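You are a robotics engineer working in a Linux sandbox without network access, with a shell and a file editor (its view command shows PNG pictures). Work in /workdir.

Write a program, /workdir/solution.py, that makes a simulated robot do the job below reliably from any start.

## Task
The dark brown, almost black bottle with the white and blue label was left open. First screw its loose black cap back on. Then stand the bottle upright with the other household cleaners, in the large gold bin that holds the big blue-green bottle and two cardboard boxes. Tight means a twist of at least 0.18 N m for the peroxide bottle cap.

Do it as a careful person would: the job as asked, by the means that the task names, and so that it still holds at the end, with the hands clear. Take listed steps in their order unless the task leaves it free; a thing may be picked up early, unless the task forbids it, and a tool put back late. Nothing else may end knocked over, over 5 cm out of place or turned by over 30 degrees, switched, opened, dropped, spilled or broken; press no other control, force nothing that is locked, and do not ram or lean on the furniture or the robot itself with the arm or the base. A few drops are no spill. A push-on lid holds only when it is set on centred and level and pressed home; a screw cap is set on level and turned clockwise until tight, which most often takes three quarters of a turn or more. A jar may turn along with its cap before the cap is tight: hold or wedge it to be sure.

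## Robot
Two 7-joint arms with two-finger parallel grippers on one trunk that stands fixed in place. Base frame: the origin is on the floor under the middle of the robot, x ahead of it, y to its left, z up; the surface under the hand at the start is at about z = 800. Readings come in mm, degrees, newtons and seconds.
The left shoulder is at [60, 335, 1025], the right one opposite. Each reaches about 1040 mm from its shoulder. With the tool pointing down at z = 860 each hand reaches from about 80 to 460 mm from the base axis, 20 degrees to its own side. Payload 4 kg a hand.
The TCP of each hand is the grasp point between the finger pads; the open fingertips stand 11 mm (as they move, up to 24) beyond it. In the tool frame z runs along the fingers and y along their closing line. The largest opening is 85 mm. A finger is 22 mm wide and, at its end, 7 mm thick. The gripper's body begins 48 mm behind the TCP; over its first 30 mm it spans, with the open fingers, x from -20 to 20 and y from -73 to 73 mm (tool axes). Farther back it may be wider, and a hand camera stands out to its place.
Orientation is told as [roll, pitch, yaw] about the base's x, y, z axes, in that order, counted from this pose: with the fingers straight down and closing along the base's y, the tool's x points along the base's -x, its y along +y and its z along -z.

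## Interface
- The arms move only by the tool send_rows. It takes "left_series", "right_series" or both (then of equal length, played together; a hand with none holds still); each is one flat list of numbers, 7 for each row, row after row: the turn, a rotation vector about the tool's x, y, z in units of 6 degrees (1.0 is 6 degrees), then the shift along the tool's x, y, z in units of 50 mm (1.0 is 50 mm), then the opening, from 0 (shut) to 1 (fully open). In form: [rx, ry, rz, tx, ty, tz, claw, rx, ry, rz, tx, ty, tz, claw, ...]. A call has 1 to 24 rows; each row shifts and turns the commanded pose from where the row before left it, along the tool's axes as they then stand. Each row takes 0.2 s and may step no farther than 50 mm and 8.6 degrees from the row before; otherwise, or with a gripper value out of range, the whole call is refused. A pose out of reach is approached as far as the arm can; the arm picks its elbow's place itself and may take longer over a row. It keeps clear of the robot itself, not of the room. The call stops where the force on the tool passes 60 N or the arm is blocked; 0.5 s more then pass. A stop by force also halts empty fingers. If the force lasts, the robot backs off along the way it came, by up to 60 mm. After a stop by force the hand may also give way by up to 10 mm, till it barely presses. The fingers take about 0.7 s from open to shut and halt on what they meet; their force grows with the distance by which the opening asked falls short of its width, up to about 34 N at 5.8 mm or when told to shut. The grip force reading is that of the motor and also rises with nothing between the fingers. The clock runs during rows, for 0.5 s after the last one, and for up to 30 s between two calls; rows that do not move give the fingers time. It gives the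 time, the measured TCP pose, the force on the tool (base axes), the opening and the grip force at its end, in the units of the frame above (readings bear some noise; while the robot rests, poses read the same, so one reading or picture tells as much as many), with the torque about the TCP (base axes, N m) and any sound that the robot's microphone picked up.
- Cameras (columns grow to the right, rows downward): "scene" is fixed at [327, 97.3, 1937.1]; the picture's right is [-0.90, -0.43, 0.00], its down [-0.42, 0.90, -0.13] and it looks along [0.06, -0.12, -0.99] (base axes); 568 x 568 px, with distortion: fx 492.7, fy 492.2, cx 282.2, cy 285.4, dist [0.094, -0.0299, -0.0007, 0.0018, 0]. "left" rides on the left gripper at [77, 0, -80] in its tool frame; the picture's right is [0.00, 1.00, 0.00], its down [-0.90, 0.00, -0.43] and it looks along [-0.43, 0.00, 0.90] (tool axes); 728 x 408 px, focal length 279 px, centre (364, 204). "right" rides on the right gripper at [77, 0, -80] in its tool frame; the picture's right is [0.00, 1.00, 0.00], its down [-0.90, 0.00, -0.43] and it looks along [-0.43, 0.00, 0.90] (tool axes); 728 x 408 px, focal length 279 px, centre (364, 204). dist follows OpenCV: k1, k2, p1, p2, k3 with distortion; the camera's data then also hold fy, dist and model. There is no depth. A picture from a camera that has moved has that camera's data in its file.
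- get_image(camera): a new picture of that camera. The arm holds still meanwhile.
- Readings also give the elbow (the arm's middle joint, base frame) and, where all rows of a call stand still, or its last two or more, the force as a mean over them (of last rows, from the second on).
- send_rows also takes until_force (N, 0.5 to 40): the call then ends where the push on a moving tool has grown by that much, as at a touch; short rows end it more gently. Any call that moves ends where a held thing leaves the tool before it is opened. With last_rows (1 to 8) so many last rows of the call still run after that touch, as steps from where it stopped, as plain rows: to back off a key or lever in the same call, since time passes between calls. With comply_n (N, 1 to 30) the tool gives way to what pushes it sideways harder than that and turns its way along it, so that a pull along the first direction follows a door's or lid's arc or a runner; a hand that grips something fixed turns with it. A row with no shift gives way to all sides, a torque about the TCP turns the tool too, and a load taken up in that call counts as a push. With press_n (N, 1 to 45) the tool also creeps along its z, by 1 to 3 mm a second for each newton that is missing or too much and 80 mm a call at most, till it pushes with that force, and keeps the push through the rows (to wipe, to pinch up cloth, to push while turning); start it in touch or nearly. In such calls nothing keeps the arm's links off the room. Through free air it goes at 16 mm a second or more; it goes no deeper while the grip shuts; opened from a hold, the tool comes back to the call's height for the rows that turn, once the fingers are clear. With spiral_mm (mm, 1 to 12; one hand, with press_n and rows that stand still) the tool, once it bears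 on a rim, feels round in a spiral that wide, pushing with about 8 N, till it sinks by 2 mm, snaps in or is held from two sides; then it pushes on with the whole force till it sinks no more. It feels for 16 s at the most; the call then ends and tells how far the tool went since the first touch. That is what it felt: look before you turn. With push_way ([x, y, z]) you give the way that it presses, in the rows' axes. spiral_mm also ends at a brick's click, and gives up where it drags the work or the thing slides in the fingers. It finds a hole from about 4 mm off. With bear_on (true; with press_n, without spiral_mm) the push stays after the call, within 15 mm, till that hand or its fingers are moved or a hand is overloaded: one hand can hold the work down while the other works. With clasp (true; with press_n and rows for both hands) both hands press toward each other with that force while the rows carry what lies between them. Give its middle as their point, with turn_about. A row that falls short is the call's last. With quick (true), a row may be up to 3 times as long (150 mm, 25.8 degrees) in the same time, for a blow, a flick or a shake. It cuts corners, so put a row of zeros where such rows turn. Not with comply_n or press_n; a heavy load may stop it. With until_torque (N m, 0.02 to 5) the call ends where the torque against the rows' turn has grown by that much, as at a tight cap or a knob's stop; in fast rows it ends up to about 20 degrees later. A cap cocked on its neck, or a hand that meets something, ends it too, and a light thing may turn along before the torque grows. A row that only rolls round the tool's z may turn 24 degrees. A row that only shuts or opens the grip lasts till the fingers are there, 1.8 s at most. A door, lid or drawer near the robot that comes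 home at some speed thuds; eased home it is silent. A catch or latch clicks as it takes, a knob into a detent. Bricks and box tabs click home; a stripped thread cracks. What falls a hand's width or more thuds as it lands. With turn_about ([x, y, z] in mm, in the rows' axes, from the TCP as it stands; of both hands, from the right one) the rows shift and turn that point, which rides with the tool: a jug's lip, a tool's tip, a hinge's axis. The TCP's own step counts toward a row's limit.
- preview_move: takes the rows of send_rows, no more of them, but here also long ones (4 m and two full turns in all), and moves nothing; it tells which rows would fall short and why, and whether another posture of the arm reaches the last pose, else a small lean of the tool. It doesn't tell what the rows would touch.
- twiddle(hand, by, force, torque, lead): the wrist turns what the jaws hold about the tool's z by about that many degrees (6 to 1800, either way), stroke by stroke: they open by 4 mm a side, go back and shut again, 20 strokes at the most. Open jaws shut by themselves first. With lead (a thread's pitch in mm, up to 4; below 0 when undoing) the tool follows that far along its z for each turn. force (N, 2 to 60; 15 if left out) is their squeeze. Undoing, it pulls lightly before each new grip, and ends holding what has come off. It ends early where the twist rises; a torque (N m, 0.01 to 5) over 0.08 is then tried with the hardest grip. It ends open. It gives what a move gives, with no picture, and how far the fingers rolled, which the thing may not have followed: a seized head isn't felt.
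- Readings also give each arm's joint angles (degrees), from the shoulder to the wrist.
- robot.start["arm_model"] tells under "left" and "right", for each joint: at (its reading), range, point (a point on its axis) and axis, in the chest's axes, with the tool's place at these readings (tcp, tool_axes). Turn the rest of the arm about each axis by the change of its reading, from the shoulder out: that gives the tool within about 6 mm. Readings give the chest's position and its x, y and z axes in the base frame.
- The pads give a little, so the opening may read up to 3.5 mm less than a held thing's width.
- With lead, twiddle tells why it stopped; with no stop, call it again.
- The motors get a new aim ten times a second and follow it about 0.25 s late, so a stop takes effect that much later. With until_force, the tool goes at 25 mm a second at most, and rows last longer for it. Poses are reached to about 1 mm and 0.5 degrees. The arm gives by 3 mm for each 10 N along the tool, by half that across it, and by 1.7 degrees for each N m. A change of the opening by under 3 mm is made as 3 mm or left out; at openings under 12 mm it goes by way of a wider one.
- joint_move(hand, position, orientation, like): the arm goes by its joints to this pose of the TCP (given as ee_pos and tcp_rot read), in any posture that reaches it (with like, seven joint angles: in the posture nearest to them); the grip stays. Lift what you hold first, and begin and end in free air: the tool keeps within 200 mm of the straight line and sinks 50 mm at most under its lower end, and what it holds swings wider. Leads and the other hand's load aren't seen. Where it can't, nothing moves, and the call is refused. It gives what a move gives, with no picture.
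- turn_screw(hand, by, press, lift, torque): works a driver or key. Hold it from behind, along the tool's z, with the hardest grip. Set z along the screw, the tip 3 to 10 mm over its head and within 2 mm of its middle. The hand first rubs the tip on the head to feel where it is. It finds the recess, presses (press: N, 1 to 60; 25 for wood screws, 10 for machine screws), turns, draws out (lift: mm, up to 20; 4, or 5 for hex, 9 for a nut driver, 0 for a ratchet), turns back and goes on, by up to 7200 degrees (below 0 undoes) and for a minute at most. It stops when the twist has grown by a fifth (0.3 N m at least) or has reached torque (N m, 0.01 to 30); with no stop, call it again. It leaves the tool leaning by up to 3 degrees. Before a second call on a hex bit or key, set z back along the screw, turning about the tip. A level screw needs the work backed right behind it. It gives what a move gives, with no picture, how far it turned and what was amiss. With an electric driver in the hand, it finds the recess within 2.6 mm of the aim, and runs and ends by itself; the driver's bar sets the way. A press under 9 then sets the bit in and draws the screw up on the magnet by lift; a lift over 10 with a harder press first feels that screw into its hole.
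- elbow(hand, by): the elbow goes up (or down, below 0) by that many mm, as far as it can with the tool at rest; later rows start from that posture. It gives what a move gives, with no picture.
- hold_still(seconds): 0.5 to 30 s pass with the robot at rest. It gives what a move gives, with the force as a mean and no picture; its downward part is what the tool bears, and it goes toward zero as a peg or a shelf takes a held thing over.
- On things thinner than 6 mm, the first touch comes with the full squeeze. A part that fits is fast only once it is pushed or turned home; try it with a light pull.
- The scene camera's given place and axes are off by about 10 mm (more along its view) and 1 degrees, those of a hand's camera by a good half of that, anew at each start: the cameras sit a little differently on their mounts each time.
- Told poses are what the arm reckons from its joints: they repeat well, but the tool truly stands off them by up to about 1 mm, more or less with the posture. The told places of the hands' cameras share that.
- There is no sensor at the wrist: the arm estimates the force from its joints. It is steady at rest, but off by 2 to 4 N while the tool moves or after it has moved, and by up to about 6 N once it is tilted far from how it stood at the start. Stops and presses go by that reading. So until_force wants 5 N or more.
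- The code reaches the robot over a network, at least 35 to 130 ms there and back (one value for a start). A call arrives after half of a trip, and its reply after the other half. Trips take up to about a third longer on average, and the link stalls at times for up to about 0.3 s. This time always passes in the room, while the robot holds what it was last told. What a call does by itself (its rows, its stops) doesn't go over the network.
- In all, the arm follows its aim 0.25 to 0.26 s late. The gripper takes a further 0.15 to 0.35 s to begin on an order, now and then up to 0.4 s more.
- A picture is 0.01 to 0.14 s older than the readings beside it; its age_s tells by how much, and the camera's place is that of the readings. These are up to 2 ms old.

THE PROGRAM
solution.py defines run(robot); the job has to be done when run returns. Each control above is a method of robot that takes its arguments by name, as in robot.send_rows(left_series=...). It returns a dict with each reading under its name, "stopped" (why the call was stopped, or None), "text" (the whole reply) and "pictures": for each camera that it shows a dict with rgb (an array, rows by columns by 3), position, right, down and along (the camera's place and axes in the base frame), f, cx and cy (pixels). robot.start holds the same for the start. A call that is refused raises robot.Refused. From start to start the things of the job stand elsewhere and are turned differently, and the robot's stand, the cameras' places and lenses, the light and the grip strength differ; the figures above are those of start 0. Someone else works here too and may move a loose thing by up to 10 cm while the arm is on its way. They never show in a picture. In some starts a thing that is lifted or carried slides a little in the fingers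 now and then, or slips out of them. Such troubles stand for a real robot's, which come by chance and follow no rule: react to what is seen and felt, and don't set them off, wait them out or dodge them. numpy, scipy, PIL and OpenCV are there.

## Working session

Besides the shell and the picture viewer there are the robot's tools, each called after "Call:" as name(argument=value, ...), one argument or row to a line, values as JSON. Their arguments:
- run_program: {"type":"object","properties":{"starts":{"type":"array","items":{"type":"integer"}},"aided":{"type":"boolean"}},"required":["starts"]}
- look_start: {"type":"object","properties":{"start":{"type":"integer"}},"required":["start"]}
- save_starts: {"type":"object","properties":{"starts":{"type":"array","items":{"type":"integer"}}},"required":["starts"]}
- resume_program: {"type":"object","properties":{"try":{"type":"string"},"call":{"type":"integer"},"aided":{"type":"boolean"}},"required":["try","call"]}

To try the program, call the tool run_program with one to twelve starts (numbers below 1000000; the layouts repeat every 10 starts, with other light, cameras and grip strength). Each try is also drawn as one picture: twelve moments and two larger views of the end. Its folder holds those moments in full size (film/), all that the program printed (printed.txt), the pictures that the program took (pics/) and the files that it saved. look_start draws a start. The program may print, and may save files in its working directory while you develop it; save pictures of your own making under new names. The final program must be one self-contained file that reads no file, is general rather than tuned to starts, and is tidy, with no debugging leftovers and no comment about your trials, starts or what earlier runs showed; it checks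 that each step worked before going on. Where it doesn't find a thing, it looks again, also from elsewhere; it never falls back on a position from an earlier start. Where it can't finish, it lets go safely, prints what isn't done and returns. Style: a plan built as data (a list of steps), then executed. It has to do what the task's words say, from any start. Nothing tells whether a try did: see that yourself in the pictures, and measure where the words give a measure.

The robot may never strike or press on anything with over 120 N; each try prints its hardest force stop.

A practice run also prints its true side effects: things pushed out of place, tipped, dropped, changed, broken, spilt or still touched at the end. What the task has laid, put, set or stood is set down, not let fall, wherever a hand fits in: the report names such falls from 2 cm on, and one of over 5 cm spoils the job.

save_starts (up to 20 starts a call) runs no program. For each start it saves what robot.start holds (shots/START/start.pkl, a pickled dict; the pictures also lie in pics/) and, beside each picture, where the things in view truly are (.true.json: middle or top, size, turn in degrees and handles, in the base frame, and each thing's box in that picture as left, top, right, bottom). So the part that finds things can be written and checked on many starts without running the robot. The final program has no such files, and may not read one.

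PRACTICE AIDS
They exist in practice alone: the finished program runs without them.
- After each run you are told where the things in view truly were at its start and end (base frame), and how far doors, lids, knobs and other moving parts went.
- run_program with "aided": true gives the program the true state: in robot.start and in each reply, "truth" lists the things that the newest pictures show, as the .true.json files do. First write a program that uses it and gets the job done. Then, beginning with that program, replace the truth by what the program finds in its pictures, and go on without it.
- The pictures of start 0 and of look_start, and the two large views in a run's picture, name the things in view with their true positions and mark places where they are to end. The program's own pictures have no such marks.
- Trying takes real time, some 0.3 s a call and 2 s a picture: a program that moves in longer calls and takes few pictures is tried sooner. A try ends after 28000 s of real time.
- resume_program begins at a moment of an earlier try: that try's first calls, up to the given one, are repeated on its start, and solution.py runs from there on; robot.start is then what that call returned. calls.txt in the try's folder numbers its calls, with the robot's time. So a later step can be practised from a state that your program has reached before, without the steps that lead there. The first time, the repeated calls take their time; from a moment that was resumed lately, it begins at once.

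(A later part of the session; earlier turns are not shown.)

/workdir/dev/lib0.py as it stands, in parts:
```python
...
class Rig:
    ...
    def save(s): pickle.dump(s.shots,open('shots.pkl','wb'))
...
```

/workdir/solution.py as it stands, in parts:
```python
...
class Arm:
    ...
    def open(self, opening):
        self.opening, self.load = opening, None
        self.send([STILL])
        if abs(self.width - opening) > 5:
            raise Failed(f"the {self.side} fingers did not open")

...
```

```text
truly, at the start (base frame, mm): peroxide bottle middle [321.0, 86.0, 880.0], turned 118.0 degrees; household cleaner bin top [855.0, 108.0, 803.0], turned -90.0 degrees; small sanitizer bottle pump middle [485.0, 214.0, 959.0], slid to -0.0 (shut 0.0, open 13.0); cleaning rag middle [470.0, -124.0, 836.0], its own corners [[500.0, -51.0, 806.0], [496.0, -54.0, 805.0], [492.0, -54.0, 804.0], [482.0, -51.0, 804.0]], 11% lying open; cleaning rag middle [483.0, -127.0, 836.0], its own corners [[514.0, -59.0, 805.0], [511.0, -61.0, 804.0], [507.0, -61.0, 804.0], [501.0, -58.0, 807.0]], 13% lying open; cleaning rag middle [495.0, -121.0, 835.0], its own corners [[529.0, -56.0, 805.0], [526.0, -59.0, 804.0], [522.0, -59.0, 804.0], [516.0, -56.0, 806.0]], 15% lying open; cleaning rag middle [509.0, -124.0, 834.0], its own corners [[544.0, -51.0, 805.0], [541.0, -54.0, 804.0], [538.0, -54.0, 804.0], [531.0, -51.0, 807.0]], 16% lying open; pine hand soap bottle pump middle [494.0, 298.0, 973.0], slid to -0.0 (shut 0.0, open 13.0); cleaning rag middle [523.0, -126.0, 834.0], its own corners [[559.0, -64.0, 805.0], [556.0, -66.0, 804.0], [552.0, -67.0, 804.0], [546.0, -63.0, 806.0]], 17% lying open; cleaning rag middle [537.0, -121.0, 834.0], its own corners [[575.0, -50.0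, 805.0], [571.0, -53.0, 804.0], [567.0, -52.0, 804.0], [560.0, -49.0, 806.0]], 17% lying open; cleaning rag middle [551.0, -124.0, 833.0], its own corners [[590.0, -52.0, 805.0], [587.0, -54.0, 804.0], [583.0, -54.0, 804.0], [576.0, -51.0, 807.0]], 18% lying open; rag basket middle [571.0, -127.0, 859.0], turned -90.0 degrees; cleaning rag middle [565.0, -127.0, 833.0], its own corners [[605.0, -67.0, 805.0], [602.0, -69.0, 804.0], [598.0, -69.0, 804.0], [591.0, -66.0, 806.0]], 20% lying open; cleaning rag middle [580.0, -121.0, 832.0], its own corners [[621.0, -55.0, 805.0], [618.0, -58.0, 805.0], [614.0, -57.0, 804.0], [606.0, -54.0, 806.0]], 19% lying open; large sanitizer bottle pump middle [642.0, 215.0, 1054.0], slid to -0.0 (shut 0.0, open 13.0); sanitizer spray bottle trigger middle [508.0, 258.0, 916.0], turned to -0.0 degrees (shut 0.0, open 20.0)
truly, at the end (base frame, mm): peroxide bottle middle [788.0, 71.0, 883.0], turned 90.0 degrees; household cleaner bin top [855.0, 108.0, 803.0], turned -90.0 degrees; small sanitizer bottle pump middle [485.0, 214.0, 959.0], slid to -0.0 (shut 0.0, open 13.0); large sanitizer bottle pump middle [642.0, 215.0, 1054.0], slid to -0.0 (shut 0.0, open 13.0); pine hand soap bottle pump middle [494.0, 298.0, 973.0], slid to -0.0 (shut 0.0, open 13.0); pumpkin hand wash bottle pump middle [566.0, 293.0, 977.0], slid to -0.0 (shut 0.0, open 13.0); cleaning rag middle [484.0, -379.0, 805.0], its own corners [[420.0, -312.0, 801.0], [419.0, -316.0, 803.0], [416.0, -317.0, 805.0], [425.0, -311.0, 808.0]], 27% lying open; sanitizer spray bottle trigger middle [508.0, 258.0, 916.0], turned to -0.0 degrees (shut 0.0, open 20.0); scrub sponge middle [485.0, -540.0, 811.0]; dish wand handle middle [572.0, 103.0, 870.0], turned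 0.0 degrees; toothbrush middle [557.0, 124.0, 866.0], turned 0.0 degrees; toothbrush middle [563.0, 138.0, 867.0], turned 0.0 degrees; small sanitizer bottle middle [489.0, 208.0, 869.0], turned -90.0 degrees; red checked tin middle [607.0, 209.0, 895.0], turned -91.0 degrees; scrubbing glove middle [548.0, 32.0, 845.0]; wrapped white sponge pack middle [655.0, 33.0, 890.0]
truly, parts that move: small sanitizer bottle pump slides from 0 (shut) to 13 (open) mm: -0 at the start, -0 to -0 on the way, -0 at the end; pine hand soap bottle pump slides from 0 (shut) to 13 (open) mm: -0 at the start, -0 to -0 on the way, -0 at the end; large sanitizer bottle pump slides from 0 (shut) to 13 (open) mm: -0 at the start, -0 to -0 on the way, -0 at the end; sanitizer spray bottle trigger turns from 0 (shut) to 20 (open) degrees: -0 at the start, -0 to -0 on the way, -0 at the end; pumpkin hand wash bottle pump slides from 0 (shut) to 13 (open) mm: -0 at the start, -0 to -0 on the way, -0 at the end; staple remover handle turns from 0 (shut) to 16 (open) degrees: -0 at the start, -0 to -0 on the way, -0 at the end; degreaser spray bottle trigger turns from 0 (shut) to 20 (open) degrees: -0 at the start, -0 to -0 on the way, -0 at the end; dashboard spray button slides from 0 (shut) to 5 (open) mm: -0 at the start, -0 to -0 on the way, -0 at the end
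Done: the closed bottle stands in the bin.

start 77776: the program ran to its end; ended at 315 s after 184 calls; force stops 0; side effects: none; picture: runs/018_start77776/film.png
truly, at the start (base frame, mm): peroxide bottle middle [286.0, 51.0, 880.0], turned -144.0 degrees; household cleaner bin top [855.0, 158.0, 803.0], turned -90.0 degrees; small sanitizer bottle pump middle [485.0, 264.0, 959.0], slid to -0.0 (shut 0.0, open 13.0); pine hand soap bottle pump middle [494.0, 348.0, 973.0], slid to -0.0 (shut 0.0, open 13.0); cleaning rag middle [470.0, -74.0, 836.0], its own corners [[500.0, -1.0, 806.0], [496.0, -4.0, 805.0], [492.0, -4.0, 804.0], [482.0, -1.0, 804.0]], 11% lying open; cleaning rag middle [483.0, -77.0, 836.0], its own corners [[514.0, -9.0, 805.0], [511.0, -11.0, 804.0], [507.0, -11.0, 804.0], [501.0, -8.0, 807.0]], 13% lying open; cleaning rag middle [495.0, -71.0, 835.0], its own corners [[529.0, -6.0, 805.0], [526.0, -9.0, 804.0], [522.0, -9.0, 804.0], [516.0, -6.0, 806.0]], 15% lying open; cleaning rag middle [509.0, -74.0, 834.0], its own corners [[544.0, -1.0, 805.0], [541.0, -4.0, 804.0], [538.0, -4.0, 804.0], [531.0, -1.0, 807.0]], 16% lying open; cleaning rag middle [523.0, -76.0, 834.0], its own corners [[559.0, -14.0, 805.0], [556.0, -16.0, 804.0], [552.0, -17.0, 804.0], [546.0, -13.0, 806.0]], 17% lying open; large sanitizer bottle pump middle [642.0, 265.0, 1054.0], slid to -0.0 (shut 0.0, open 13.0); cleaning rag middle [537.0, -71.0, 834.0], its own corners [[575.0, 0.0, 805.0], [571.0, -3.0, 804.0], [567.0, -2.0, 804.0], [560.0, 1.0, 806.0]], 17% lying open; pumpkin hand wash bottle pump middle [566.0, 343.0, 977.0], slid to -0.0 (shut 0.0, open 13.0); sanitizer spray bottle trigger middle [508.0, 308.0, 916.0], turned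 to -0.0 degrees (shut 0.0, open 20.0); cleaning rag middle [551.0, -74.0, 833.0], its own corners [[590.0, -2.0, 805.0], [587.0, -4.0, 804.0], [583.0, -4.0, 804.0], [576.0, -1.0, 807.0]], 18% lying open; rag basket middle [571.0, -77.0, 859.0], turned -90.0 degrees; cleaning rag middle [565.0, -77.0, 833.0], its own corners [[605.0, -17.0, 805.0], [602.0, -19.0, 804.0], [598.0, -19.0, 804.0], [591.0, -16.0, 806.0]], 20% lying open
truly, at the end (base frame, mm): peroxide bottle middle [790.0, 121.0, 883.0], turned -180.0 degrees; household cleaner bin top [855.0, 158.0, 803.0], turned -90.0 degrees; large sanitizer bottle pump middle [642.0, 265.0, 1054.0], slid to -0.0 (shut 0.0, open 13.0); pine hand soap bottle pump middle [494.0, 348.0, 973.0], slid to -0.0 (shut 0.0, open 13.0); pumpkin hand wash bottle pump middle [566.0, 343.0, 977.0], slid to -0.0 (shut 0.0, open 13.0); scrub sponge middle [485.0, -490.0, 811.0]; dish wand handle middle [572.0, 153.0, 870.0], turned 0.0 degrees; cleaning rag middle [484.0, -329.0, 805.0], its own corners [[420.0, -262.0, 801.0], [419.0, -266.0, 803.0], [416.0, -267.0, 805.0], [425.0, -261.0, 808.0]], 27% lying open; toothbrush middle [557.0, 174.0, 866.0], turned 0.0 degrees; toothbrush middle [563.0, 188.0, 867.0], turned 0.0 degrees; small sanitizer bottle middle [489.0, 258.0, 869.0], turned -90.0 degrees; red checked tin middle [607.0, 259.0, 895.0], turned -91.0 degrees; scrubbing glove middle [548.0, 82.0, 845.0]; wrapped white sponge pack middle [655.0, 83.0, 890.0]; scrubber basket middle [572.0, 112.0, 859.0], turned -90.0 degrees; scrub sponge middle [617.0, 86.0, 864.0]
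truly, parts that move: small sanitizer bottle pump slides from 0 (shut) to 13 (open) mm: -0 at the start, -0 to -0 on the way, -0 at the end; pine hand soap bottle pump slides from 0 (shut) to 13 (open) mm: -0 at the start, -0 to -0 on the way, -0 at the end; large sanitizer bottle pump slides from 0 (shut) to 13 (open) mm: -0 at the start, -0 to -0 on the way, -0 at the end; pumpkin hand wash bottle pump slides from 0 (shut) to 13 (open) mm: -0 at the start, -0 to -0 on the way, -0 at the end; sanitizer spray bottle trigger turns from 0 (shut) to 20 (open) degrees: -0 at the start, -0 to -0 on the way, -0 at the end; foaming soap bottle pump slides from 0 (shut) to 13 (open) mm: -0 at the start, -0 to -0 on the way, -0 at the end; staple remover handle turns from 0 (shut) to 16 (open) degrees: -0 at the start, -0 to -0 on the way, -0 at the end; degreaser spray bottle trigger turns from 0 (shut) to 20 (open) degrees: -0 at the start, -0 to -0 on the way, -0 at the end
Could not bring the bottle within reach: the thing slipped out of the left fingers.
Could not take the closed bottle: the bottle has slid down in the fingers.
Done: the closed bottle stands in the bin.
```

```bash
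cd /workdir && md5sum solution.py runs/017_start30/solution.py runs/018_start77776/solution.py; for d in runs/017_* runs/018_*; do a=$(grep -c 'slipped out' $d/printed.txt); b=$(grep -c 'slid down' $d/printed.txt); c=$(grep -c 'Could not' $d/printed.txt); [ "$c" != 0 ] && echo $d out=$a slid=$b all=$c; done; grep -l '^Done' runs/017_*/printed.txt runs/018_*/printed.txt | wc -l; python3 - <<'E'
import glob
from PIL import Image,ImageDraw
W,H=364,230
im=Image.new('RGB',(W*4,H*3))
for k,d in enumerate(sorted(glob.glob('runs/018_*'))):
    p=sorted(glob.glob(d+'/pics/*left*.png'))[-1]
    t=Image.open(p).convert('RGB').crop((182,60,546,290))
    ImageDraw.Draw(t).text((3,3),d[9:],fill='yellow')
    im.paste(t,(k%4*W,k//4*H))
im.save('dev/a.png')
E
```

```text
411735d1edda87b57c9f957aa21f39f8  solution.py
411735d1edda87b57c9f957aa21f39f8  runs/017_start30/solution.py
411735d1edda87b57c9f957aa21f39f8  runs/018_start77776/solution.py
runs/017_start31 out=1 slid=0 all=1
runs/017_start36 out=0 slid=1 all=1
runs/018_start140 out=4 slid=0 all=4
runs/018_start342 out=1 slid=0 all=1
runs/018_start645 out=2 slid=1 all=3
runs/018_start77776 out=1 slid=1 all=2
22
```

View /workdir/dev/a.png

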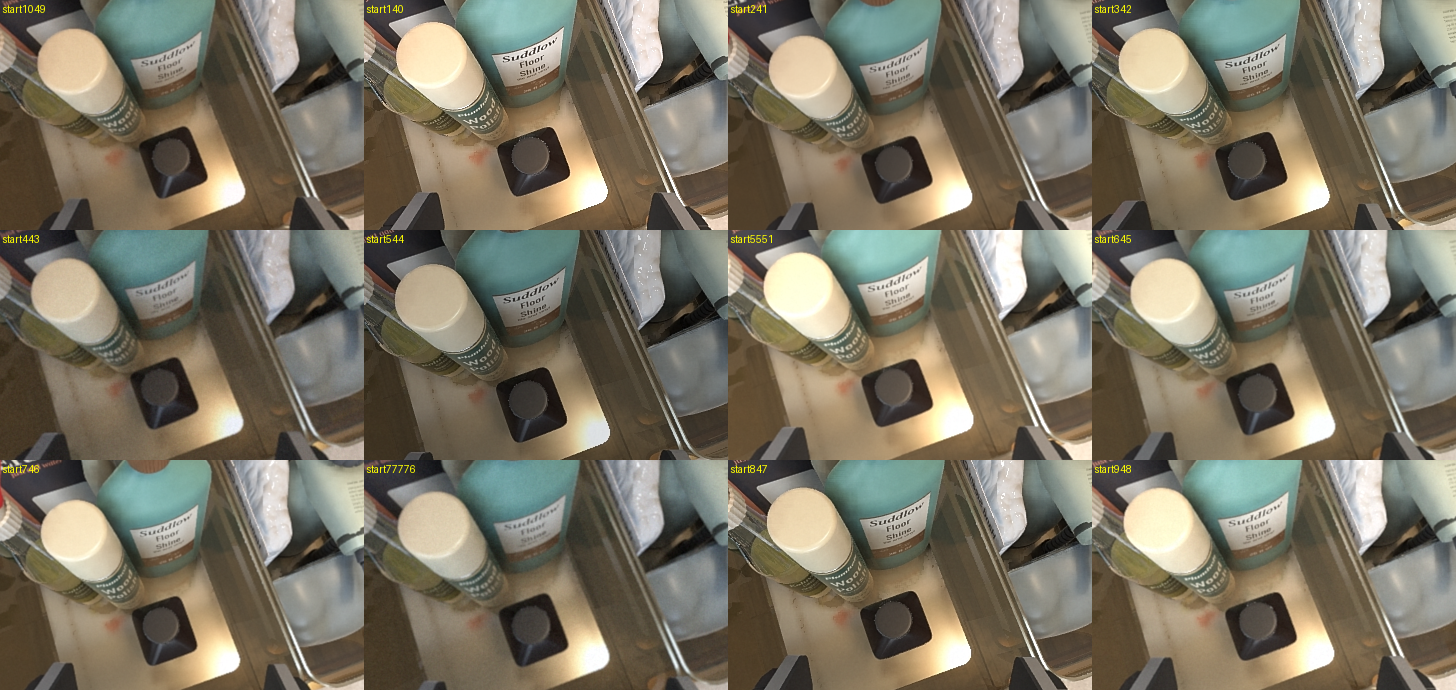

